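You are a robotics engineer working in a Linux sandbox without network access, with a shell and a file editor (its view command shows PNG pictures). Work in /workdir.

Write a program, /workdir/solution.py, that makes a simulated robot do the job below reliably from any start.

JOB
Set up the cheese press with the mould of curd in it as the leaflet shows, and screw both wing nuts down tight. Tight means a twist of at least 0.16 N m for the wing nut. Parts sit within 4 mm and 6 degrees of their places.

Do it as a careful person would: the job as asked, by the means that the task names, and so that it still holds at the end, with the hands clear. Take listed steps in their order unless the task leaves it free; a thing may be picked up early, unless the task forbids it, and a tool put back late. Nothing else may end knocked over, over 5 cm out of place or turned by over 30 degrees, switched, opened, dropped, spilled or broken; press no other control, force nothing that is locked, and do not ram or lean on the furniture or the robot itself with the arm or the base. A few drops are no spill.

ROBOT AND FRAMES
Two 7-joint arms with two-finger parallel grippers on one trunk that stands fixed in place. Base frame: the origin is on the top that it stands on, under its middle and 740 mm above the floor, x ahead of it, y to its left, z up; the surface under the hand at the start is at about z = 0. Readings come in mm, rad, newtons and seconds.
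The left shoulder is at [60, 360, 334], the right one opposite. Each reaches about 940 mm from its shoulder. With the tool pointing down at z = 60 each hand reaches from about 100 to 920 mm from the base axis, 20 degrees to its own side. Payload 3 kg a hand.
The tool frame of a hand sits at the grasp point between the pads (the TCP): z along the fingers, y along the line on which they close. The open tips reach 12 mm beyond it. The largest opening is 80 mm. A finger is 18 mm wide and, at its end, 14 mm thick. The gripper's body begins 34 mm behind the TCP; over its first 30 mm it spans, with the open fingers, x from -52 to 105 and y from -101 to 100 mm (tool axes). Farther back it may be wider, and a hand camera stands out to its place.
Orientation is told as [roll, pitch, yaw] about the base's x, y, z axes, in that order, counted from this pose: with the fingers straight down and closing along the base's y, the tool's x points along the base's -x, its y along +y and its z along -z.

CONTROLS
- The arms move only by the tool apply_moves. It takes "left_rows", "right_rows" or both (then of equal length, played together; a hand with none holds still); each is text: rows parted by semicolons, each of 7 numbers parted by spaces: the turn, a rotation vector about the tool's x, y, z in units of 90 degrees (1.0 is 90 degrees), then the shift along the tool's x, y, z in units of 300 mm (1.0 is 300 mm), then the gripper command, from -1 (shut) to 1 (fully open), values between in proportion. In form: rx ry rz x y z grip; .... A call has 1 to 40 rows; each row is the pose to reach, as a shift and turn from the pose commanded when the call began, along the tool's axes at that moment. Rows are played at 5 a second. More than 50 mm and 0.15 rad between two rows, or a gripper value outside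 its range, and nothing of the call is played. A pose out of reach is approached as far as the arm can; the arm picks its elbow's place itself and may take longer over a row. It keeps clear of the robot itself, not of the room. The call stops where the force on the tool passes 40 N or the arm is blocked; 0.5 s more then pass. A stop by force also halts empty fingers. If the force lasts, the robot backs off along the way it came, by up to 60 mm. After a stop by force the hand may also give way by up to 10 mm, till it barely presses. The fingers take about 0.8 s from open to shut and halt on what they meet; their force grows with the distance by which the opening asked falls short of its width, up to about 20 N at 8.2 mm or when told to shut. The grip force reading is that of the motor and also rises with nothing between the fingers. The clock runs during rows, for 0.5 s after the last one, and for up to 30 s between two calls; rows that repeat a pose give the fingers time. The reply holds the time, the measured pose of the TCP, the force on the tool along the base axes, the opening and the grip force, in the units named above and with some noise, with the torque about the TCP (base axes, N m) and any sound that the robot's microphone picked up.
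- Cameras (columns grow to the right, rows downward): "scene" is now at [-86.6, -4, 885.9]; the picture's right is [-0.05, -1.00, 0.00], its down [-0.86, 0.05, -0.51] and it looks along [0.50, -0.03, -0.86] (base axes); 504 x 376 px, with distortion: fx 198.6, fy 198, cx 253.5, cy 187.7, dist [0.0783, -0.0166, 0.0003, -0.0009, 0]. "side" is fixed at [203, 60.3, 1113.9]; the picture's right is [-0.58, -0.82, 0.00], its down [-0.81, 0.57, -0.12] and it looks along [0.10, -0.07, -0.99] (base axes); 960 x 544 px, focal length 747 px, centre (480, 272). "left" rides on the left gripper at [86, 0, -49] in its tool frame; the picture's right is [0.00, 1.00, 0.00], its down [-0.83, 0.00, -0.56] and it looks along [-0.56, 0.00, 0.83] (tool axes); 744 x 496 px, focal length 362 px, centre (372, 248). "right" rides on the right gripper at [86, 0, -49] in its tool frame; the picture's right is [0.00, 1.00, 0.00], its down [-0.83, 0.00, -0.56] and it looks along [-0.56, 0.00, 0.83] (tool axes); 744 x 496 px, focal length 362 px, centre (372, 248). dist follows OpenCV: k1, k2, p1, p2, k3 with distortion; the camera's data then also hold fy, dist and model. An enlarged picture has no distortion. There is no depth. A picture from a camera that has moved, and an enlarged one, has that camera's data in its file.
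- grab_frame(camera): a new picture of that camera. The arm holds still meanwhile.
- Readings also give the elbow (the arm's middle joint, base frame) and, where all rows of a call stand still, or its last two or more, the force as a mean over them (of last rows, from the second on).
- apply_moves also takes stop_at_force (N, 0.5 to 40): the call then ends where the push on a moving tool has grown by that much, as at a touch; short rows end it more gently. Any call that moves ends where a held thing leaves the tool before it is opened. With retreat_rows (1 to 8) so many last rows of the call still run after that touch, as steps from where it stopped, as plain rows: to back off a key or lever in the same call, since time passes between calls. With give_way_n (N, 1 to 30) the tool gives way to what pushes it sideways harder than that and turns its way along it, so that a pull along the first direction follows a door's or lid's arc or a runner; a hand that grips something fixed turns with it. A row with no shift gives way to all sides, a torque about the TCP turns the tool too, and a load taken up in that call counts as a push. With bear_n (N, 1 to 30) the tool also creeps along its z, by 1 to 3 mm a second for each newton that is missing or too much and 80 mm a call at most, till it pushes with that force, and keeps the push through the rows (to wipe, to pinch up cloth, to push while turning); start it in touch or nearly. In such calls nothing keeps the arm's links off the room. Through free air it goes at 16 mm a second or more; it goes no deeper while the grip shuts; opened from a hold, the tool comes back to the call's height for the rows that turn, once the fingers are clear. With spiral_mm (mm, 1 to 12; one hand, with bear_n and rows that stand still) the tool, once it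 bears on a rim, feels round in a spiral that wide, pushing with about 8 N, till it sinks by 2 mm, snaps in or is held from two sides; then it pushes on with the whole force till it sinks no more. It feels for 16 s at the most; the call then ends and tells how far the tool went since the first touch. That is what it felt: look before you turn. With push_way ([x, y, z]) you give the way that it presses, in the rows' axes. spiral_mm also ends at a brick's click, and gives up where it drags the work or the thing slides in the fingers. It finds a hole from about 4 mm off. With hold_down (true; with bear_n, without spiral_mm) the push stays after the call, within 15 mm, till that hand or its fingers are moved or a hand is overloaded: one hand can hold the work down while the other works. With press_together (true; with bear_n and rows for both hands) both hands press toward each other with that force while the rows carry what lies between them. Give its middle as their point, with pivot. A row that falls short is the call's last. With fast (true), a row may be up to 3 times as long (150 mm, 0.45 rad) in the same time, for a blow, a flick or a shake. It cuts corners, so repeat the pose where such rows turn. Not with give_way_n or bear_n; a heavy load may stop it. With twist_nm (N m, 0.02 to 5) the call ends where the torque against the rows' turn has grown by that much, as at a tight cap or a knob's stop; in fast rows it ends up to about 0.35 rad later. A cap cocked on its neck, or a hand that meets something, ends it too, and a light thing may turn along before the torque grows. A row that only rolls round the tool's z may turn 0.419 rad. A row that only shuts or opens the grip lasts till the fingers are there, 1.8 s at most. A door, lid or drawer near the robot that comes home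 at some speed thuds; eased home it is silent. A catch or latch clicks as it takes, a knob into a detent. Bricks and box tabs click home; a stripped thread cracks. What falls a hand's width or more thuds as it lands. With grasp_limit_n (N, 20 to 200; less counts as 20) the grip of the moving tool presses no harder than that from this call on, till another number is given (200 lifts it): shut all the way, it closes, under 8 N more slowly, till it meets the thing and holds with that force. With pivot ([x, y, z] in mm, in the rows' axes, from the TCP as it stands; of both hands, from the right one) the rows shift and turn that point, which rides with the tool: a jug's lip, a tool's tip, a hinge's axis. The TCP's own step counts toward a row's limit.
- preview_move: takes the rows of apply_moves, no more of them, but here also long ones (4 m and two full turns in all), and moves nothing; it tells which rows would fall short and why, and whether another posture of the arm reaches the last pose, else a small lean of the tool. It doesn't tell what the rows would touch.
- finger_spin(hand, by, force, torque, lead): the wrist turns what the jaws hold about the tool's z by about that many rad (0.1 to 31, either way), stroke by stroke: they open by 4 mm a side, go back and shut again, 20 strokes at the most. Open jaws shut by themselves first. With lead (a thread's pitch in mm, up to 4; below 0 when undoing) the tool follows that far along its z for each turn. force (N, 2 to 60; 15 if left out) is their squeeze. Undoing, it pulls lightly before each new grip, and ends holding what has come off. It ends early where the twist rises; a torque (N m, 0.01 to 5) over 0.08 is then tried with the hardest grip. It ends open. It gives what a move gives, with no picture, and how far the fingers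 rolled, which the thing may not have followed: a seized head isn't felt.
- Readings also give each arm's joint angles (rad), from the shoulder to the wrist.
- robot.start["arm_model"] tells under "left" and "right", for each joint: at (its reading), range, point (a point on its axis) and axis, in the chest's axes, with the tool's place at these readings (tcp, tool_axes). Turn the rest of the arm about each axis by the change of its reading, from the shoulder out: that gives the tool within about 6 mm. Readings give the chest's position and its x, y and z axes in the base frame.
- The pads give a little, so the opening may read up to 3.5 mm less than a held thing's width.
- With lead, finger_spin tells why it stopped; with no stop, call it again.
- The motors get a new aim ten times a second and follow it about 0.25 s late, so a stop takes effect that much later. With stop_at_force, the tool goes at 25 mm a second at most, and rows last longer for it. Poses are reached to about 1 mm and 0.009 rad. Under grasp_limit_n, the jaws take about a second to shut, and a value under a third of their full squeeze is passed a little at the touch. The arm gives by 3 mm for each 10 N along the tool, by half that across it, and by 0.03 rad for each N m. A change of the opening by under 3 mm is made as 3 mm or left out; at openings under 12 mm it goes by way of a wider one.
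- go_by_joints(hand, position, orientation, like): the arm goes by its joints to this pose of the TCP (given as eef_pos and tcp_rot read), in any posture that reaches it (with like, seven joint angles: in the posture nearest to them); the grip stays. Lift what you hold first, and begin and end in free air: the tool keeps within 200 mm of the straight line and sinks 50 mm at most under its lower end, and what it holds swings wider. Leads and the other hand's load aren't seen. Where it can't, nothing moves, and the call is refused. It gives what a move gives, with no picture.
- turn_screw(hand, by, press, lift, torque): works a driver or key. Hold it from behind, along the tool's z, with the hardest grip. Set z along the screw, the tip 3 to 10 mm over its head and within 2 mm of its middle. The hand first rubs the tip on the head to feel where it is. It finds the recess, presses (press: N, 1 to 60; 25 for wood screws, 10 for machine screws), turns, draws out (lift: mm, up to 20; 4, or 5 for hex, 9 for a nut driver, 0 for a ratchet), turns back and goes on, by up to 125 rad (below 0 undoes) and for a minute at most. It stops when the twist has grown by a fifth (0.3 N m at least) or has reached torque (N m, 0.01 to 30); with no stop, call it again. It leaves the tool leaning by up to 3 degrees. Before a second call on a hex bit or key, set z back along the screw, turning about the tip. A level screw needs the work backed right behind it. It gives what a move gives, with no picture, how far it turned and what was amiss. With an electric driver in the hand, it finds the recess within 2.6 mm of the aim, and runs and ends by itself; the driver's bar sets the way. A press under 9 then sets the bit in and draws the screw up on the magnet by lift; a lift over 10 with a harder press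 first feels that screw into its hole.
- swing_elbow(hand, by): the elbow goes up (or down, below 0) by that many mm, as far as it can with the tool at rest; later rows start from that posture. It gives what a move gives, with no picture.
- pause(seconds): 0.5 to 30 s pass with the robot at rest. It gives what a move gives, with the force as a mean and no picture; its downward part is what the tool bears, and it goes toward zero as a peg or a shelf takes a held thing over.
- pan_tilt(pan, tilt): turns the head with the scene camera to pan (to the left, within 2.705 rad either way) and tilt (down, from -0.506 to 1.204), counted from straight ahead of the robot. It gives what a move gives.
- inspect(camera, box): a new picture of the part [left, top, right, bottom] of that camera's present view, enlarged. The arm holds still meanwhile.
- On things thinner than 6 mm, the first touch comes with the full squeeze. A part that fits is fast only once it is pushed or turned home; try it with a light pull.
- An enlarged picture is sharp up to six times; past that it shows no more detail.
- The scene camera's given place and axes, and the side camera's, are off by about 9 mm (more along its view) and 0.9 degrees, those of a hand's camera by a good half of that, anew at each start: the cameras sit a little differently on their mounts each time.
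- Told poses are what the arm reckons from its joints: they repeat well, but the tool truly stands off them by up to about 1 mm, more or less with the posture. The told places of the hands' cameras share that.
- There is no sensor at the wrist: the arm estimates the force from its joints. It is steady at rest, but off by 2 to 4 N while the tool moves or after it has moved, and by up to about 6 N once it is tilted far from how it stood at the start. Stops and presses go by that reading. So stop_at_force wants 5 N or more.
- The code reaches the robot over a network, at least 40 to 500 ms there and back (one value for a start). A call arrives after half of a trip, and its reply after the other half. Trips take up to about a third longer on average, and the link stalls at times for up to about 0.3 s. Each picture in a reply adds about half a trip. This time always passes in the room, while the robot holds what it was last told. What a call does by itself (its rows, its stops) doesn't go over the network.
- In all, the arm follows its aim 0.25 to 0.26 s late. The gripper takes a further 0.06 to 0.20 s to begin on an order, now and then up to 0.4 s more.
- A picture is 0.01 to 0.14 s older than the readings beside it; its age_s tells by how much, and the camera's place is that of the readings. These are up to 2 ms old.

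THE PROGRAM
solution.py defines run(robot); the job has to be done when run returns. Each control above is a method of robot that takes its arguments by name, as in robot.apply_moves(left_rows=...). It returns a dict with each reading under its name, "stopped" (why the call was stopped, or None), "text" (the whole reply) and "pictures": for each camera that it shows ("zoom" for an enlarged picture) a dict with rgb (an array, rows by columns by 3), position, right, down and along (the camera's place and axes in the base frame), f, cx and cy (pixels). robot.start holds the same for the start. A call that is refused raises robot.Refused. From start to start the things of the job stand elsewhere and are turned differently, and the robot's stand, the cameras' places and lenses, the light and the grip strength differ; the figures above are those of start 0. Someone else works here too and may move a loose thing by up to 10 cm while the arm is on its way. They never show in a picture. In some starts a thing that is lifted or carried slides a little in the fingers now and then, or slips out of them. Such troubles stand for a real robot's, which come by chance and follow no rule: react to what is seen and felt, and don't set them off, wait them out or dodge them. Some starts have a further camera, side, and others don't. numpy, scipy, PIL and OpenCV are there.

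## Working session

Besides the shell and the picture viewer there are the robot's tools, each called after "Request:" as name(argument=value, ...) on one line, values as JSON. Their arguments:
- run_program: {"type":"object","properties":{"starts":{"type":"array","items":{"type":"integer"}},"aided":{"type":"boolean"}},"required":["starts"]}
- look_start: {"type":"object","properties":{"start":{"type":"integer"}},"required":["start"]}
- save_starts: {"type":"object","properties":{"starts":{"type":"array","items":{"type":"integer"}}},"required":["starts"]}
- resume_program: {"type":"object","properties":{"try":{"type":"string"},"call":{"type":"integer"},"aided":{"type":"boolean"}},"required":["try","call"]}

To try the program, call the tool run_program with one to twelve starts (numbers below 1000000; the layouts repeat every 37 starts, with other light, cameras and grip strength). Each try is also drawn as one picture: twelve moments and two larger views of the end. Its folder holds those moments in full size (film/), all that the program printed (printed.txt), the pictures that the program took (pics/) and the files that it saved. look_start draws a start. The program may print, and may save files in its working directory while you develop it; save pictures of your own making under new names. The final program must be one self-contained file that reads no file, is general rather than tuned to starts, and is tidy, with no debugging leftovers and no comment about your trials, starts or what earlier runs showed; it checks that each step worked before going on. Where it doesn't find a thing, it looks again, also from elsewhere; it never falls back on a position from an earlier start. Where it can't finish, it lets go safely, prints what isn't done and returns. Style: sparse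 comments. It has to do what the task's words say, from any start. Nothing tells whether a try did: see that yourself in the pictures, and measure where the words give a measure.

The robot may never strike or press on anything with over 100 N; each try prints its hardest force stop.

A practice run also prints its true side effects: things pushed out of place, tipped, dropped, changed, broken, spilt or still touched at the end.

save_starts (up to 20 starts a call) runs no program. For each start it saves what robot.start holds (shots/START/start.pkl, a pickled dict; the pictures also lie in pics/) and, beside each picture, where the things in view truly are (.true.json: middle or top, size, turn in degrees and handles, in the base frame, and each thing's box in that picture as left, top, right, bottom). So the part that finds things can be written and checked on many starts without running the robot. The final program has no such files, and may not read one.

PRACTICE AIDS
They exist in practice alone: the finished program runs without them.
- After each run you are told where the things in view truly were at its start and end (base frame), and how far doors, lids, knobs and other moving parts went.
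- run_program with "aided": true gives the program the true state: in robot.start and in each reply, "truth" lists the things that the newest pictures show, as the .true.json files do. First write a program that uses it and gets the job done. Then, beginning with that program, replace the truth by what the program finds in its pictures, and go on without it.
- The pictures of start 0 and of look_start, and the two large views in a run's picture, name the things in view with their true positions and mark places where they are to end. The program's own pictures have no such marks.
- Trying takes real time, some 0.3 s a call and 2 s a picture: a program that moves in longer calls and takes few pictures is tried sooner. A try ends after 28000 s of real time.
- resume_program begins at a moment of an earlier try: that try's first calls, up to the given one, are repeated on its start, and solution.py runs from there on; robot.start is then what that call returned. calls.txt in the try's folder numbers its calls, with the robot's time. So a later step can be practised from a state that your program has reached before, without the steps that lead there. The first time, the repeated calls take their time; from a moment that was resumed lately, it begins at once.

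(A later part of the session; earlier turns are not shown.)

```bash
cd /workdir; cat src/d_vision.py
```

```text
# ---------------------------------------------------------------- pictures

# Hue (degrees), saturation and lightness beside the mat's, then the spread across the hue, along it and in lightness.
COLOURS = {"mat": (162, 0.13, 0, 0.035, 0.05, 0.3), "table": (-51, 0.5, 0.2, 0.035, 0.11, 0.4),
           "red wood": (-41, 0.53, 0.1, 0.04, 0.13, 0.35), "pale wood": (-57, 0.33, 0.5, 0.03, 0.06, 0.35),
           "brass": (-73, 0.68, -0.15, 0.09, 0.25, 0.55), "curd": (-80, 0.27, 0.5, 0.035, 0.06, 0.3),
           "blue": (143, 0.44, 0, 0.05, 0.14, 0.4), "green": (-144, 0.5, 0.1, 0.06, 0.13, 0.4),
           "red": (-6, 1.15, -0.8, 0.17, 0.4, 0.7), "white": (0, 0, 0.8, 0.035, 0.035, 0.3),
           "steel": (100, 0.02, 0.35, 0.035, 0.035, 0.3), "black": (120, 0.03, -0.65, 0.04, 0.04, 0.3)}
GREY = np.array([0.12, -0.04, 0])
TONE_LOW, TONE_STEP, TONE_BINS = np.array([-0.9, -1.6, -2.2]), np.array([0.02, 0.02, 0.15]), (140, 115, 25)


def tones(rgb):
    red, green, blue = np.moveaxis(np.log(rgb + np.float32(4)), -1, 0)
    return np.stack([red - green, blue - green, green], -1)


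def colour_tables():
    """For each colour, the chance that a pixel of a given tone shows it."""
    tone = np.indices(TONE_BINS).reshape(3, -1).T * TONE_STEP + TONE_LOW - GREY
    density = {}
    for name, (hue, saturation, lightness, across, along, light) in COLOURS.items():
        miss = (tone @ turn(EZ * np.radians(hue)) - (saturation, 0, lightness)) / (along, across, light)
        density[name] = (1 + (miss ** 2).sum(1) / 8) ** -5.5 / (along * across * light)
    total = sum(density.values()) + 1
    return {name: (value / total).astype(np.float32) for name, value in density.items()}


COLOUR_TABLES = colour_tables()


class Camera:
    """Where a camera sits on its hand, and in what tone it shows the mat."""

    def __init__(self, mount):
        self.told = self.mount = mount
        self.tint = np.array([-0.13, 0.06, 4.37])

    def balance(self, views, mat):
        points, seen = apply(mat.T, np.mgrid[-140:141:10, -400:401:10, MAT_TOP:MAT_TOP + 1].reshape(3, -1).T), []
        for view in views:
            uv = view.project(points)[0]
            if view.camera is self:
                seen += list(tones(sample(view.smooth(0.7), uv[None])[0, view.shows(uv)]))
        for tolerance in (0.15, 0.08, 0.05):
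            alike = [tone for tone in seen if norm((tone - self.tint) * (1, 1, 0.15)) < tolerance]
            self.tint = np.median(alike + [self.tint], 0)


class View:
    """A picture from a hand's camera, and whatever of the hand was in its way."""

    def __init__(self, picture, tool, camera, blockers=()):
        self.picture, self.tool, self.camera, self.blockers = picture, tool, camera, list(blockers)
        self.rgb, self.f = picture["rgb"], picture["f"]
        self.centre = np.array([picture["cx"], picture["cy"]]) - 0.5
        self.size = np.array(self.rgb.shape[1::-1])
        self.cache = {}

    @property
    def T(self):
        return self.tool @ self.camera.mount

    @property
    def eye(self):
        return self.T[:3, 3]

    def project(self, points):
        P = (points - self.eye) @ self.T[:3, :3]
        depth = np.maximum(P[..., 2], 1e-3)
        return P[..., :2] * self.f / depth[..., None] + self.centre, depth

    def shows(self, uv, border=2):
        return ((uv >= border) & (uv <= self.size - 1 - border)).all(-1)

    def rays(self, uv):
        uv = (np.asarray(uv, float) - self.centre) / self.f
        return unit(np.concatenate([uv, np.ones_like(uv[..., :1])], -1)) @ self.T[:3, :3].T

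    def at_height(self, uv, z):
        d = self.rays(uv)
        return self.eye + d * ((z - self.eye[2]) / np.minimum(d[..., 2], -1e-3))[..., None]

    def hidden(self, points, others=()):
        out = np.zeros(len(points), bool)
        for thing in [*self.blockers, *others] if len(points) else []:
            out |= thing.hides(points, self.eye)
        return out

    def smooth(self, blur):
        level = int(max(round(2 * np.log2(blur / 0.7)), 0))
        if level not in self.cache:
            self.cache[level] = cv2.GaussianBlur(self.rgb.astype(np.float32), (0, 0), 0.7 * 2 ** (level / 2))
        return self.cache[level]

    def from_hand(self):
        """The same picture in the axes of the tool, for a look at what it holds."""
        return View(self.picture, np.eye(4), self.camera, [Thing(self.blockers[0].model)])

    def likeness(self, colour):
        """Two layers: how well each pixel matches the colour, and whether it counts."""
        key = (colour, *self.camera.tint)
        if key not in self.cache:
            bins = np.rint((tones(self.smooth(0.7)) - self.camera.tint - TONE_LOW) / TONE_STEP).astype(int)
            table = sum(COLOUR_TABLES[name] for name in colour.split(" or "))
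            match = table[np.ravel_multi_index(np.moveaxis(bins, -1, 0), TONE_BINS, "clip")]
            clear = np.full(match.shape, 255, np.uint8)
            for thing in self.blockers:
                for solid in thing.model.solids:
                    uv = np.clip(self.project(apply(thing.T, solid.corners()))[0], -2e4, 2e4)
                    cv2.fillConvexPoly(clear, cv2.convexHull(uv.astype(np.int32)), 0)
            self.cache[key] = np.dstack([(match * clear).astype(np.uint8), clear])
        return self.cache[key]


def sample(image, uv, border=cv2.BORDER_REPLICATE):
    flat = np.clip(uv.reshape(len(uv), -1, 2), -1e4, 1e4).astype(np.float32)
    return cv2.remap(image, flat, None, cv2.INTER_LINEAR, borderMode=border).reshape(uv.shape[:-1] + image.shape[2:])


def share(colour, points, views):
    """How far the pictures agree that each point has the colour."""
    total = sum(sample(view.likeness(colour), view.project(points)[0], cv2.BORDER_CONSTANT) / np.float32(255)
                for view in views)
    return total[..., 0] / np.maximum(total[..., 1], 0.5)


# ------------------------------------------------------------ edge fitting

TAPS = 14


def edge_peaks(view, uv, normal, step):
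    """For each tap along each normal: the place (in taps) and weight of the nearest edge."""
    taps = np.arange(-TAPS - 2, TAPS + 3)
    tangent = normal[:, ::-1] * (1, -1)
    side = np.array([-1.5, 0, 1.5])[:, None, None] * tangent[:, None, None]
    grid = uv[:, None, None] + step * (side + taps[:, None] * normal[:, None, None])
    strip = sample(view.smooth(0.8 * step), grid)
    across = norm((strip[:, :, 2:] - strip[:, :, :-2]).mean(1))
    along = norm(strip[:, 2] - strip[:, 0])[:, 2:-2] * 2 / 3
    a, b, c = across[:, :-2], across[:, 1:-1], across[:, 2:]
    faint = 0.06 * (strip[:, 1, 2:-2].mean(-1) + 16)
    weight = (b * b / (b * b + 2 * along ** 2 + 1e-9)) ** 2 * b * b / (b * b + faint ** 2)
    peak = (b > a) & (b >= c) & (weight > 0.12)
    place = taps[2:-2] + 0.5 * (c - a) / np.maximum(2 * b - a - c, 1e-9)
    index = np.arange(2 * TAPS + 1)
    before = np.maximum.accumulate(np.where(peak, index, -99), 1)
    after = np.minimum.accumulate(np.where(peak, index, 199)[:, ::-1], 1)[:, ::-1]
    nearest = np.clip(np.where(index - before <= after - index, before, after), 0, 2 * TAPS)
    return (np.take_along_axis(np.where(peak, place, 99), nearest, 1),
            np.take_along_axis(weight * peak, nearest, 1))


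def edge_points(model, T, view, others, spacing):
    """Visible edge points: pixels, normals, and how they move with a shift and turn of the part."""
    P, D = model.edges(apply(inv(T), view.eye), spacing)
    P, D = apply(T, P), D @ T[:3, :3].T
    uv, depth = view.project(P)
    keep = view.shows(uv, 4) & (depth > 20) & (norm(np.cross(D, unit(P - view.eye))) > 0.2)
    keep[keep] = ~view.hidden(P[keep], others)
    P, D, uv, depth = P[keep], D[keep], uv[keep], depth[keep]
    tangent = unit(view.project(P + 0.05 * D)[0] - uv)
    normal = tangent[:, ::-1] * (1, -1)
    slope = np.column_stack([normal * view.f, -((uv - view.centre) * normal).sum(1)]) / depth[:, None]
    slope = slope @ view.T[:3, :3].T
    return uv, normal, np.hstack([slope, np.cross(P - apply(T, model.middle), slope)])


class Fit(Thing):
    """A thing as found: the share of its edges that the pictures show, and how firmly they fix its pose."""

    def __init__(self, model, T, support=0.0, count=0, firmness=np.zeros((6, 6))):
        super().__init__(model, T)
        self.support, self.count, self.firmness = support, count, firmness


def nudge(model, T, delta):
    middle, R = apply(T, model.middle), turn(delta[3:])
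    return pose(middle + delta[:3] - R @ middle, R) @ T


def fit(model, guess, views, shift, tilt, others=(), finest=0.15, starts=24, points=1.0, about=UPRIGHT):
    """Moves a model from its guessed pose until its edges lie on those in the pictures.

    shift (mm) and tilt (rad) tell how far off the guess may be, per axis or for all three;
    the tilt counts about the given axes.
    """
    sigma = np.concatenate([np.broadcast_to(shift, 3), np.broadcast_to(tilt, 3)]).astype(float)
    basis = block_diag(UPRIGHT, about)
    lever = np.repeat([1, 0.7 * model.reach], 3)
    spacing = (0.35 * model.reach ** 0.62 + 0.3) / points
    rng = np.random.default_rng(1)
    T, scope, last = guess, (sigma * lever).max(), False
    for _ in range(8):
        rows = []
        for view in views:
            uv, normal, J = edge_points(model, T, view, others, spacing)
            if len(uv) >= 8:
                scale = np.median(norm(J[:, :3]))
                step = max(max(scope * 2.4 / TAPS, finest) * scale, 0.7)
                rows.append((J @ basis * sigma / step, *edge_peaks(view, uv, normal, step),
                             np.full(len(uv), step / scale)))
        if not rows:
            return Fit(model, T)
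        J, place, weight, grain = (np.concatenate(a) for a in zip(*rows))
        done = offset(model, guess, T) @ basis / sigma
        x = rng.normal(size=(1 if last else starts, 6)) * np.minimum(scope / (sigma * lever), 1) * 0.8
        x[0] = 0
        trust = min(40 * len(rows) / len(J), 1)
        line = np.arange(len(J))
        for width in (1.6, 1.2, 1, 1) if last else (4, 3, 2.2, 1.6, 1.2, 1, 1):
            d = x @ J.T
            tap = np.clip(np.rint(d).astype(int) + TAPS, 0, 2 * TAPS)
            miss = place[line, tap] - d
            hit = weight[line, tap] * np.exp(-0.5 * (miss / width) ** 2)
            H = (J.T * (hit * trust)[:, None]) @ J + np.eye(6)
            x = x + np.linalg.solve(H, ((hit * trust * miss) @ J - x - done)[..., None])[..., 0]
        best = np.argmax(hit.sum(1) * trust - 0.25 * ((x + done) ** 2).sum(1))
        T = nudge(model, T, basis @ (x[best] * sigma))
        if last:
            break
        last = scope * 2.4 / TAPS <= grain.min() * 1.01 and grain.min() <= max(finest, 0.7 / scale) * 1.01
        scope = max(scope * 0.3, 0.01)
    return Fit(model, T, hit[best].mean(), len(J), (H[best] - np.eye(6)) / np.outer(sigma, sigma))


def offset(model, T, new):
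    return np.concatenate([apply(new, model.middle) - apply(T, model.middle), rotvec(new[:3, :3] @ T[:3, :3].T)])


def calibrate(cameras, views, things, doubt):
    """Corrects the cameras' mounts so that all pictures agree on the things, and tells where those then are.

    The first thing lies flat on the table.
    """
    size = 6 * (len(cameras) + len(things))
    seen = []
    for view, (k, thing) in itertools.product(views, enumerate(things)):
        found = fit(thing.model, thing.T, [view], doubt, doubt / 400, things[:k] + things[k + 1:], finest=0.4)
        if found.support > 0.35 and found.count > 30:
            R, A, m = view.T[:3, :3], np.zeros((6, size)), 6 * cameras.index(view.camera)
            A[:3, m:m + 3] = A[3:, m + 3:m + 6] = -R
            A[:3, m + 3:m + 6] = np.cross(thing.middle - view.eye, R, axis=0)
            A[:, 6 * (len(cameras) + k):][:, :6] = np.eye(6)
            slack = np.diag([0.4] * 3 + [0.002] * 3) ** 2
            firmness = np.linalg.solve(np.eye(6) + found.firmness @ slack, found.firmness)
            seen.append((A, firmness, offset(thing.model, thing.T, found.T)))
    prior = np.array([6, 6, 6, 0.015, 0.015, 0.015] * len(cameras)
                     + [30, 30, 0.1, 1e-4, 1e-4, 0.1] + [30, 30, 30, 0.2, 0.2, 0.2] * (len(things) - 1)) ** -2.0
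    x = np.zeros(size)
    for tolerance in (1e4, 300, 30, 8, 8, 8):
        H, g = np.diag(prior), np.zeros(size)
        for A, firmness, d in seen:
            weight = 1 / (1 + (d - A @ x) @ firmness @ (d - A @ x) / tolerance)
            H, g = H + weight * A.T @ firmness @ A, g + weight * A.T @ firmness @ d
        x = np.linalg.solve(H, g)
    x = x.reshape(-1, 6)
    for camera, d in zip(cameras, x):
        camera.mount = camera.mount @ pose(d[:3], turn(d[3:]))
    return [Thing(thing.model, nudge(thing.model, thing.T, d)) for thing, d in zip(things, x[len(cameras):])]


# ----------------------------------------------------------------- finding

def table_top(mat):
    """The corners of the stretch of table that is searched."""
    if mat is None:
        return np.array([[70, -680], [720, 680]])
    return np.array([[50, mat.middle[1] - 600], mat.middle[:2] + (350, 600)])


def ground(mat, points):
    """The height of the table or the mat under some points."""
    if mat is None:
        return np.zeros(points.shape[:-1])
    return MAT_TOP * (abs(apply(mat.back, points)[..., :2]) < MAT.high[:2]).all(-1)


def set_down(part, R, places, mat):
    """Poses at which the part, turned by R, rests with its middle over the places."""
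    T = np.tile(np.eye(4), (len(places), 1, 1))
    T[:, :3, :3] = R
    T[:, :2, 3] = places[:, :2] - (T[:, :3, :3] @ part.middle)[:, :2]
    corners = spread(T, part.corners)
    T[:, 2, 3] = (ground(mat, corners) - corners[..., 2]).max(1) + part.low[2] * abs(T[:, 2, 2])
    return T


def attitudes(part):
    """The ways in which a part may lie, close enough together to search by."""
    count = int(2 * PI * part.reach / (3 + part.reach / 30)) // 2 * 2
    found = []
    for rest in part.rests:
        upright = rest[2, 2] > 0.99
        steps = 1 if upright and part.round else count // 2 if upright or part.round else count
        found += [turn(EZ * 2 * PI * k / count) @ rest for k in range(steps)]
    return np.array(found)


def likely_places(part, views, mat, bounds, obstacles, count):
    """Where the colours, seen from above, best match the part's footprint: pairs of place and attitude."""
    cell = np.clip(part.reach / 14, 2, 8)
    border = part.reach + 2 * cell
    grid = np.stack(np.meshgrid(*[np.arange(a - border, b + border, cell) for a, b in bounds.T], [0],
                                indexing="ij"), -1)[:, :, 0]
    grid[..., 2] = ground(mat, grid) + part.level
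    match = share(part.colour, grid, views).astype(np.float32)
    half, turned = int(border / cell), attitudes(part)
    score, best = np.zeros(match.shape), np.zeros(match.shape, int)
    for k, R in enumerate(turned):
        inside = np.zeros((2 * half + 1,) * 2, np.uint8)
        for solid in part.solids:
            outline = ((solid.corners() - part.middle) @ R.T)[:, 1::-1] / cell + half
            cv2.fillConvexPoly(inside, cv2.convexHull(np.rint(outline * 16).astype(np.int32)), 1, shift=4)
        around = cv2.dilate(inside, np.ones((7, 7), np.uint8)) - cv2.dilate(inside, np.ones((3, 3), np.uint8))
        new = cv2.filter2D(match, -1, inside / inside.sum() - 0.8 * around / around.sum())
        best[new > score] = k
        score = np.maximum(score, new)
    found = []
    score[((grid[..., :2] < bounds[0]) | (grid[..., :2] > bounds[1])).any(-1)] = 0
    while len(found) < count and score.max() > max([0.04] + [0.3 * f[0] for f in found]):
        peak = np.unravel_index(np.argmax(score), score.shape)
        if clearance(obstacles, grid[peak][None], 0) > 4:
            found.append((score[peak], grid[peak], turned[best[peak]]))
        score[norm(grid[..., :2] - grid[peak][:2]) < min(part.reach, 60)] = 0
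    return [f[1:] for f in found]


def resting_poses(part, R, place, mat):
    """The level pose at a place and, over the mat's edge, the lowest leaning one."""
    level = set_down(part, R, place[None], mat)[0]
    if part.tilt < 0.1:
        return [moved(level, EZ * height) for height in {0, part.raised}]
    leans = [mat.T[:3, axis] * angle for axis in (0, 1) for angle in np.linspace(-0.3, 0.3, 21)]
    leaning = set_down(part, turn(leans) @ R, np.tile(place, (len(leans), 1)), mat)
    lowest = leaning[np.argmin(spread(leaning, part.middle[None])[:, 0, 2] - 12 * norm(np.array(leans)))]
    return [level, lowest] if lowest[2, 2] < 0.999 else [level]


def likely_poses(part, place, views, mat):
    """Poses near a place at which the part's body falls on its colour in all pictures."""
    rng, turned = np.random.default_rng(2), attitudes(part)
    T = set_down(part, turned, np.tile(place, (len(turned), 1)), mat)
    for scatter, keep in ((4, 24), (3, 16), (2, 12), (1.2, 12), (0.7, 12)):
        step = rng.normal(size=(len(T), 60, 6)) * scatter * np.repeat([1, 0.8 / part.reach], 3)
        step[:, 0] = 0
        R = turn(step[..., 3:].reshape(-1, 3)) @ np.repeat(T[:, :3, :3], 60, 0)
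        places = spread(T, part.middle[None]) + step[..., :3]
        tried = set_down(part, R, places.reshape(-1, 3), mat).reshape(len(T), 60, 4, 4)
        score = np.array([share(part.colour, spread(some, part.body), views).mean(-1) for some in tried])
        order = np.argsort(-score.max(1))[:keep]
        T = tried[order, score.argmax(1)[order]]
    found = []
    for candidate in T:
        if all(part.apart(candidate, other) > 6 for other in found):
            found.append(candidate)
    return found[:3]


def trust(thing, views, least=0.15):
    """How well a fit's edges and colour agree with the pictures. In shadow the colour tells little."""
    colour = share(thing.model.colour, apply(thing.T, thing.model.body)[None], views).mean()
    return thing.support * np.sqrt(max(colour, least))


def levelled(part, T, mat, eye):
    """The pose at which a part stands or lies level; on the ground if that is known, along the line of sight."""
    z = T[:3, 2]
    T = nudge(part, T, np.r_[0, 0, 0, rotvec(swing(z, unit(z * (EZ if abs(z[2]) > 0.7 else EX + EY))))])
    if mat is None or part.raised:
        return T
    sight = apply(T, part.middle) - eye
    drop = (set_down(part, T[:3, :3], (eye + sight)[None], mat)[0] - T)[2, 3]
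    return moved(T, sight * drop / min(sight[2], -30))


def refit(thing, views, others, shift=2.5, tilt=0.06, mat=None, finest=0.15):
    """Fits a part afresh, as standing or lying level where the pictures allow that."""
    part = thing.model
    spins, roll = (4, 0.3) if part is SPRING else (1, tilt)

    def best_fit(guesses, shift, tilts):
        fits = [fit(part, T, views, shift, (*tilts, roll), others, finest, about=level_axes(T)) for T in guesses]
        return max(fits, key=lambda option: trust(option, views))

    guesses = [thing.T @ spin(EZ, k * PI / 2) for k in range(spins)]
    free = best_fit(guesses, shift, (tilt, tilt))
    pairs = [(T, levelled(part, T, mat, views[-1].eye)) for T in guesses + [free.T]]
    guesses = [level for T, level in pairs if gap(T, level)[1] < (0.45 if mat else 0.015 + 0.8 / part.reach)]
    if not guesses:
        return free
    yaw, rise = tilt if abs(guesses[0][2, 2]) < 0.7 else 1e-4, shift if mat is None or part.raised else 0.3
    level = best_fit(guesses, (shift, shift, rise), (yaw, 1e-4))
    return level if trust(level, views) > 0.9 * trust(free, views) else free


def find(part, views, mat, count=1, near=None, others=(), avoid=(), doubt=0):
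    """Up to so many parts of a kind that lie loose on the table, or near a place on it; the surest first."""
    found, bounds = [], table_top(mat)
    if near is not None:
        bounds = np.clip(near[:2] + [[-150], [150]], *bounds)
    for place, R in likely_places(part, views, mat, bounds, [*others, *avoid], count + 3):
        if len(part.rests) > 1:
            guesses = likely_poses(part, place, views, mat)
        else:
            guesses = resting_poses(part, R, place, mat)
        shift = 2 + part.reach / 25 + doubt
        tilt = np.minimum((0.1, 0.1, 0.1), (part.tilt, part.tilt, shift / part.reach))
        fits = [fit(part, T, views, shift, tilt, others, finest=0.3 + doubt / 4) for T in guesses]
        best = max(fits, key=lambda thing: trust(thing, views, 0))
        if len(part.rests) > 1:
            found.append(refit(best, views, others, shift / 2, 0.08, mat, 0.3))
        else:
            found.append(fit(part, best.T, views, shift / 2, tilt / 2, others, finest=0.3 + doubt / 4))
    kept = []
    for thing in sorted(found, key=lambda thing: -trust(thing, views, 0)):
        sunk = clearance(others, apply(thing.T, part.body)[:, None], 0) < 0
        if trust(thing, views, 0) > 0.15 and sunk.mean() < 0.2 and all(norm(thing.middle - k.middle) > 15 for k in kept):
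            kept.append(thing)
    return kept[:count]
```

```bash
cd /workdir; cat src/a_kin.py src/b_shapes.py
```

```text
"""Sets up the cheese press as the leaflet shows and tightens both wing nuts.

Lengths are in mm, poses are 4x4 matrices in the base frame.
"""
import itertools
from contextlib import suppress

import cv2
import numpy as np
from scipy import ndimage
from scipy.linalg import block_diag
from scipy.optimize import least_squares
from scipy.sparse.csgraph import dijkstra
from scipy.spatial.distance import cdist
from scipy.spatial.transform import Rotation

PI = np.pi
EX, EY, EZ = np.eye(3)
DOWN = np.diag([-1.0, 1.0, -1.0])


class Failed(Exception):
    pass


# ---------------------------------------------------------------- geometry

def unit(v):
    v = np.asarray(v, float)
    return v / np.maximum(np.linalg.norm(v, axis=-1, keepdims=True), 1e-12)


def norm(v):
    return np.linalg.norm(v, axis=-1)


def turn(vector):
    return Rotation.from_rotvec(np.asarray(vector, float)).as_matrix()


def rotvec(R):
    return Rotation.from_matrix(R).as_rotvec()


def pose(p=(0, 0, 0), R=np.eye(3)):
    T = np.eye(4)
    T[:3, :3], T[:3, 3] = R, p
    return T


def spin(axis, angle):
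    return pose(R=turn(np.asarray(axis) * angle))


def inv(T):
    return pose(-T[:3, :3].T @ T[:3, 3], T[:3, :3].T)


def moved(T, by):
    return pose(T[:3, 3] + by, T[:3, :3])


def apply(T, points):
    return np.asarray(points, float) @ T[:3, :3].T + T[:3, 3]


def spread(poses, points):
    """Points carried by each of a stack of poses."""
    return points @ poses[..., :3, :3].swapaxes(-1, -2) + poses[..., None, :3, 3]


def axes(z, y):
    z = unit(z)
    x = unit(np.cross(y, z))
    return np.column_stack([x, np.cross(z, x), z])


def level_axes(T):
    """A pose's axes, turned about its z until its y lies level."""
    return axes(T[:3, 2], np.cross(T[:3, 2], EZ) + 1e-6 * T[:3, 1])


def swing(a, b):
    """The least rotation that takes one direction to another."""
    axis = np.cross(a, b)
    return turn(unit(axis) * np.arctan2(norm(axis), a @ b))


def heading(angle):
    angle = np.asarray(angle, float)
    return np.stack([np.cos(angle), np.sin(angle), 0 * angle], -1)


def wrap(angle, period=2 * PI):
    return (angle + period / 2) % period - period / 2


def between(A, B, t):
    w = rotvec(A[:3, :3].T @ B[:3, :3])
    return pose(A[:3, 3] + t * (B[:3, 3] - A[:3, 3]), A[:3, :3] @ turn(w * t))


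def hops(stops, count):
    return [a + (b - a) * k / count for a, b in zip(stops, stops[1:]) for k in range(count)]


def gap(A, B):
    return norm(A[:3, 3] - B[:3, 3]), norm(rotvec(A[:3, :3].T @ B[:3, :3]))


# -------------------------------------------------------------- kinematics

LINK_A = [0, 0, 0, 82.5, -82.5, 0, 88]
LINK_D = [0, 0, 316, 0, 384, 0, 0]
LINK_TWIST = [0, -1, 1, 1, -1, 1, 1]
FLANGE = pose((0, 0, 207), np.diag([-1.0, -1.0, 1.0]))
JOINT_SIGN = {"left": np.array([-1, 1, -1, -1, -1, -1, -1.0]),
              "right": np.array([1, 1, 1, -1, 1, -1, 1.0])}
JOINT_ZERO = np.array([0, 0, 0, 0, 0, PI, 0])


def link_step(i, q):
    c, s = np.cos(q), np.sin(q)
    sa = LINK_TWIST[i]
    ca = 1 - abs(sa)
    T = np.zeros(np.shape(q) + (4, 4))
    T[..., 0, 0], T[..., 0, 1], T[..., 0, 3] = c, -s, LINK_A[i]
    T[..., 1, 0], T[..., 1, 1], T[..., 1, 2], T[..., 1, 3] = s * ca, c * ca, -sa, -sa * LINK_D[i]
    T[..., 2, 0], T[..., 2, 1], T[..., 2, 2], T[..., 2, 3] = s * sa, c * sa, ca, ca * LINK_D[i]
    T[..., 3, 3] = 1
    return T


class Chain:
    """Kinematics of one arm."""

    def __init__(self, side, start):
        model = start["arm_model"][side]
        self.sign = JOINT_SIGN[side]
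        self.shoulder = np.add(model["point"][0], start["chest position"])
        ends = self.from_reading(np.array(model["range"]).T)
        self.low, self.high = ends.min(0), ends.max(0)

    def from_reading(self, reading):
        return self.sign * np.asarray(reading, float) + JOINT_ZERO

    def to_reading(self, q):
        return (q - JOINT_ZERO) * self.sign

    def frames(self, q):
        """The seven link frames and the tool frame."""
        T, out = pose(self.shoulder), []
        for i in range(7):
            T = T @ link_step(i, q[..., i])
            out.append(T)
        return out + [T @ FLANGE]

    def tool(self, q):
        return self.frames(q)[-1]

    def slack(self, q):
        return np.minimum(q - self.low, self.high - q).min(-1)

    def postures(self, tools, step=0.12, slack=0.08):
        """All postures for a stack of tool poses, and the index of the pose of each."""
        tools = np.reshape(tools, (-1, 4, 4))
        last = np.arange(self.low[6] + slack, self.high[6] - slack, step)
        T6 = (tools @ inv(FLANGE))[:, None] @ np.linalg.inv(link_step(6, last))
        v = np.einsum("...ji,...j->...i", T6[..., :3, :3], self.shoulder - T6[..., :3, 3])
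        a, upper, fore = LINK_A[3], LINK_D[2], LINK_D[4]
        k = complex(upper * fore - a * a, a * (upper + fore))
        c = ((v ** 2).sum(-1) - upper ** 2 - fore ** 2 - 2 * a * a) / (2 * abs(k))
        q4 = -np.angle(k) - np.arccos(np.clip(c, -1, 1))
        vx = a - upper * np.sin(q4) - a * np.cos(q4)
        vy = a * np.sin(q4) - upper * np.cos(q4) - fore
        i, j = np.nonzero((abs(c) < 1) & (abs(v[..., 2]) < vx) & (q4 > self.low[3] + slack))
        v, q4, vx, vy, T6 = v[i, j], q4[i, j], vx[i, j], vy[i, j], T6[i, j]
        first = np.arcsin(v[:, 2] / vx)
        found = []
        for q5 in (first, wrap(PI - first)):
            q6 = np.arctan2(vy, vx * np.cos(q5)) - np.arctan2(v[:, 1], v[:, 0])
            q6 = wrap(q6 - 1.9) + 1.9
            lower = (link_step(3, q4) @ link_step(4, q5) @ link_step(5, q6))[:, :3, :3]
            R = T6[:, :3, :3] @ lower.transpose(0, 2, 1)
            for s in (1, -1):
                found.append(np.column_stack([
                    np.arctan2(s * R[:, 1, 2], s * R[:, 0, 2]), s * np.arccos(np.clip(R[:, 2, 2], -1, 1)),
                    np.arctan2(s * R[:, 2, 1], -s * R[:, 2, 0]), q4, q5, q6, last[j]]))
        q, index = np.concatenate(found), np.tile(i, 4)
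        ok = self.slack(q) >= slack
        return q[ok], index[ok]

    def jacobian(self, q):
        frames = self.frames(q)
        z = np.stack([T[..., :3, 2] for T in frames[:7]], -2)
        arm = frames[7][..., None, :3, 3] - np.stack([T[..., :3, 3] for T in frames[:7]], -2)
        return np.concatenate([np.cross(z, arm) / 1000, z], -1).swapaxes(-1, -2), frames[7]

    def follow(self, q, tools, shares=(1 / 3, 1 / 2, 1, 1)):
        """The postures that the least joint motion from q gives at the tool poses, and by how much they miss."""
        for share in (*shares, None):
            J, T = self.jacobian(q)
            swing = np.cross(T[..., :3, :3], tools[..., :3, :3], axis=-2).sum(-1) / 2
            error = np.concatenate([(tools[..., :3, 3] - T[..., :3, 3]) / 1000, swing], -1)
            if share is None:
                return q, norm(error) * 1000
            Jt = J.swapaxes(-1, -2)
            q = q + share * (Jt @ np.linalg.solve(J @ Jt + 1e-5 * np.eye(6), error[..., None]))[..., 0]

    def self_motion(self, q):
        """The direction in which the joints can move with the tool at rest."""
        return np.linalg.svd(self.jacobian(q)[0])[2][..., -1, :]


# ------------------------------------------------------------------ shapes

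class Solid:
    """A convex outline drawn out from z0 to z1, with round holes (x, y, radius) through it."""

    def __init__(self, z0, z1, holes=(), frame=None):
        self.z0, self.z1, self.holes, self.frame = z0, z1, holes, frame
        self.back = None if frame is None else inv(frame)

    def local(self, points):
        return points if self.frame is None else apply(self.back, points)

    def distance(self, points):
        P = self.local(points)
        a = self.flat_distance(P[..., :2])
        for x, y, r in self.holes:
            a = np.maximum(a, r - np.hypot(P[..., 0] - x, P[..., 1] - y))
        b = np.maximum(self.z0 - P[..., 2], P[..., 2] - self.z1)
        return np.minimum(np.maximum(a, b), 0) + np.hypot(np.maximum(a, 0), np.maximum(b, 0))

    def pierced(self, points, eye):
        """How far each line of sight from a point to the eye runs inside the solid."""
        P = self.local(points)
        D = self.local(eye) - P
        length = norm(D)
        D = D / length[:, None] + 1e-9
        a, b = (self.z0 - P[:, 2]) / D[:, 2], (self.z1 - P[:, 2]) / D[:, 2]
        near, far = self.flat_span(P[:, :2], D[:, :2])
        near = np.maximum(np.maximum(near, np.minimum(a, b)), 0)
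        far = np.minimum(np.minimum(far, np.maximum(a, b)), length)
        inside = np.maximum(far - near, 0)
        for x, y, r in self.holes:
            a, b = circle_span(P[:, :2] - (x, y), D[:, :2], r)
            inside -= np.maximum(np.minimum(far, b) - np.maximum(near, a), 0)
        return inside

    def edges(self, eye, spacing):
        """Points and tangents of all edges and outlines, as seen from the eye."""
        found = self.own_edges(self.local(eye), spacing)
        for x, y, r in self.holes:
            found += [circle_edge(x, y, z, r, spacing) for z in (self.z0, self.z1)]
        P, D = (np.concatenate(a) for a in zip(*found))
        return (P, D) if self.frame is None else (apply(self.frame, P), D @ self.frame[:3, :3].T)

    def corners(self):
        P = np.array([(x, y, z) for x, y in self.outline for z in (self.z0, self.z1)])
        return P if self.frame is None else apply(self.frame, P)


def circle_span(P, D, radius):
    a, b = (D ** 2).sum(1), (P * D).sum(1)
    root = np.sqrt(np.maximum(b * b - a * ((P ** 2).sum(1) - radius ** 2), 0))
    return (-b - root) / a, (-b + root) / a


def circle_edge(x, y, z, radius, spacing):
    angle = np.linspace(0, 2 * PI, max(int(2 * PI * radius / spacing), 14), endpoint=False)
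    return heading(angle) * radius + (x, y, z), heading(angle + PI / 2)


def line_edge(a, b, spacing):
    a, b = np.asarray(a, float), np.asarray(b, float)
    n = max(int(norm(b - a) / spacing), 1)
    return a + np.outer((np.arange(n) + 0.5) / n, b - a), np.tile(unit(b - a), (n, 1))


class Cylinder(Solid):
    def __init__(self, radius, z0, z1, bore=0, at=(0, 0)):
        super().__init__(z0, z1, [(*at, bore)] if bore else [])
        self.radius, self.at = radius, np.array(at, float)
        self.outline = heading(np.arange(16) * PI / 8)[:, :2] * radius + at

    def flat_distance(self, P):
        return norm(P - self.at) - self.radius

    def flat_span(self, P, D):
        return circle_span(P - self.at, D, self.radius - 0.02)

    def own_edges(self, eye, spacing):
        found = [circle_edge(*self.at, z, self.radius, spacing) for z in (self.z0, self.z1)]
        v = eye[:2] - self.at
        if norm(v) > self.radius and self.z1 - self.z0 > 2:
            for side in (1, -1):
                p = self.at + self.radius * heading(
                    np.arctan2(v[1], v[0]) + side * np.arccos(self.radius / norm(v)))[:2]
                found.append(line_edge((*p, self.z0), (*p, self.z1), spacing))
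        return found


class Prism(Solid):
    def __init__(self, outline, z0, z1, holes=(), frame=None):
        super().__init__(z0, z1, holes, frame)
        self.outline = np.array(outline, float)
        side = unit(np.roll(self.outline, -1, 0) - self.outline)
        self.normals = np.column_stack([side[:, 1], -side[:, 0]])
        self.offsets = (self.normals * self.outline).sum(1)

    def flat_distance(self, P):
        return (P @ self.normals.T - self.offsets).max(-1)

    def flat_span(self, P, D):
        rate = D @ self.normals.T
        t = (self.offsets - 0.01 - P @ self.normals.T) / rate
        return np.where(rate < 0, t, -np.inf).max(1), np.where(rate > 0, t, np.inf).min(1)

    def own_edges(self, eye, spacing):
        found = []
        for a, b in zip(self.outline, np.roll(self.outline, -1, 0)):
            found += [line_edge((*a, z), (*b, z), spacing) for z in (self.z0, self.z1)]
            found.append(line_edge((*a, self.z0), (*a, self.z1), spacing))
        return found


class Coil(Cylinder):
    """A coil spring: a tube to the touch, a wound wire to the eye."""

    def __init__(self, radius, wire, turns):
        """turns gives the wire's height after so many turns from its middle."""
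        counts, heights = np.array(turns).T
        super().__init__(radius + wire, 0, heights[0] + heights[-1], radius - wire)
        t = np.arange(counts[0], counts[-1], 1 / 36)
        self.wire = wire
        self.line = heading(2 * PI * t) * radius + np.outer(np.interp(t, counts, heights), EZ)
        self.core = Balls(self.line, np.full(len(t), 0.85 * wire))

    def pierced(self, points, eye):
        return self.core.hides(points, eye) * 1.0

    def edges(self, eye, spacing):
        skip = max(int(spacing / norm(self.line[1] - self.line[0])), 1)
        P, D = self.line[::skip], unit(np.gradient(self.line, axis=0))[::skip]
        side = unit(np.cross(D, P - eye)) * self.wire
        return np.vstack([P + side, P - side]), np.vstack([D, D])


def box(x0, x1, y0, y1, z0, z1, holes=()):
    return Prism([(x0, y0), (x1, y0), (x1, y1), (x0, y1)], z0, z1, holes)


class Model:
    """A rigid body made of solids."""

    def __init__(self, solids):
        self.solids = solids
        self.corners = np.concatenate([s.corners() for s in solids])
        self.low, self.high = self.corners.min(0), self.corners.max(0)
        self.middle = (self.low + self.high) / 2
        self.reach = norm(self.corners - self.middle).max()
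        self.height = self.low[2] + self.high[2]

    def distance(self, points):
        return np.min([s.distance(points) for s in self.solids], 0)

    def hides(self, points, eye):
        return sum(s.pierced(points, eye) for s in self.solids) > 0.25

    def edges(self, eye, spacing):
        P, D = (np.concatenate(a) for a in zip(*[s.edges(eye, spacing) for s in self.solids]))
        seen = ~self.hides(P, eye)
        return P[seen], D[seen]


class Thing:
    """A model at a pose. It can serve as a solid of a larger model."""

    def __init__(self, model, T=np.eye(4)):
        self.model, self.T, self.back = model, T, inv(T)
        self.middle = apply(T, model.middle)
        self.low, self.high = self.corners().min(0), self.corners().max(0)

    def corners(self):
        return apply(self.T, self.model.corners)

    def distance(self, points):
        return self.model.distance(apply(self.back, points))

    def pierced(self, points, eye):
        sight, off = points.mean(0) - eye, self.middle - eye
        nearest = unit(sight) * np.clip(off @ unit(sight), 0, norm(sight))
        if norm(off - nearest) > self.model.reach + norm(points - points.mean(0)).max():
            return np.zeros(len(points))
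        return self.model.hides(apply(self.back, points), apply(self.back, eye)) * 1.0

    def hides(self, points, eye):
        return self.pierced(points, eye) > 0

    def edges(self, eye, spacing):
        P, D = self.model.edges(apply(self.back, eye), spacing)
        return apply(self.T, P), D @ self.T[:3, :3].T

    def carried(self, T):
        return Thing(self.model, T @ self.T)


class Balls:
    """A body made of spheres."""

    def __init__(self, centres, radii):
        self.centres, self.radii = centres, radii
        self.low, self.high = (centres - radii[:, None]).min(0), (centres + radii[:, None]).max(0)

    def distance(self, points):
        return (cdist(points, self.centres) - self.radii).min(1)

    def hides(self, points, eye):
        way, off = unit(eye - points), self.centres - eye
        ahead = -way @ off.T
        return ((ahead > 0) & (ahead < norm(points - eye)[:, None])
                & ((off ** 2).sum(1) - ahead ** 2 < self.radii ** 2)).any(1)


def clearance(obstacles, centres, radii, enough=40):
    """The least gap between any obstacle and each set of spheres."""
    points = centres.reshape(-1, 3)
    radii = np.broadcast_to(radii, centres.shape[:-1]).ravel()
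    gaps = np.full(len(points), float(enough))
    low, high = (points - (radii + enough)[:, None]).T, (points + (radii + enough)[:, None]).T
    for thing in obstacles:
        near = np.arange(len(points))
        for k in (2, 1, 0):
            near = near[(low[k, near] < thing.high[k]) & (high[k, near] > thing.low[k])]
        if len(near):
            gaps[near] = np.minimum(gaps[near], thing.distance(points[near]) - radii[near])
    return gaps.reshape(centres.shape[:-1]).min(-1)
```

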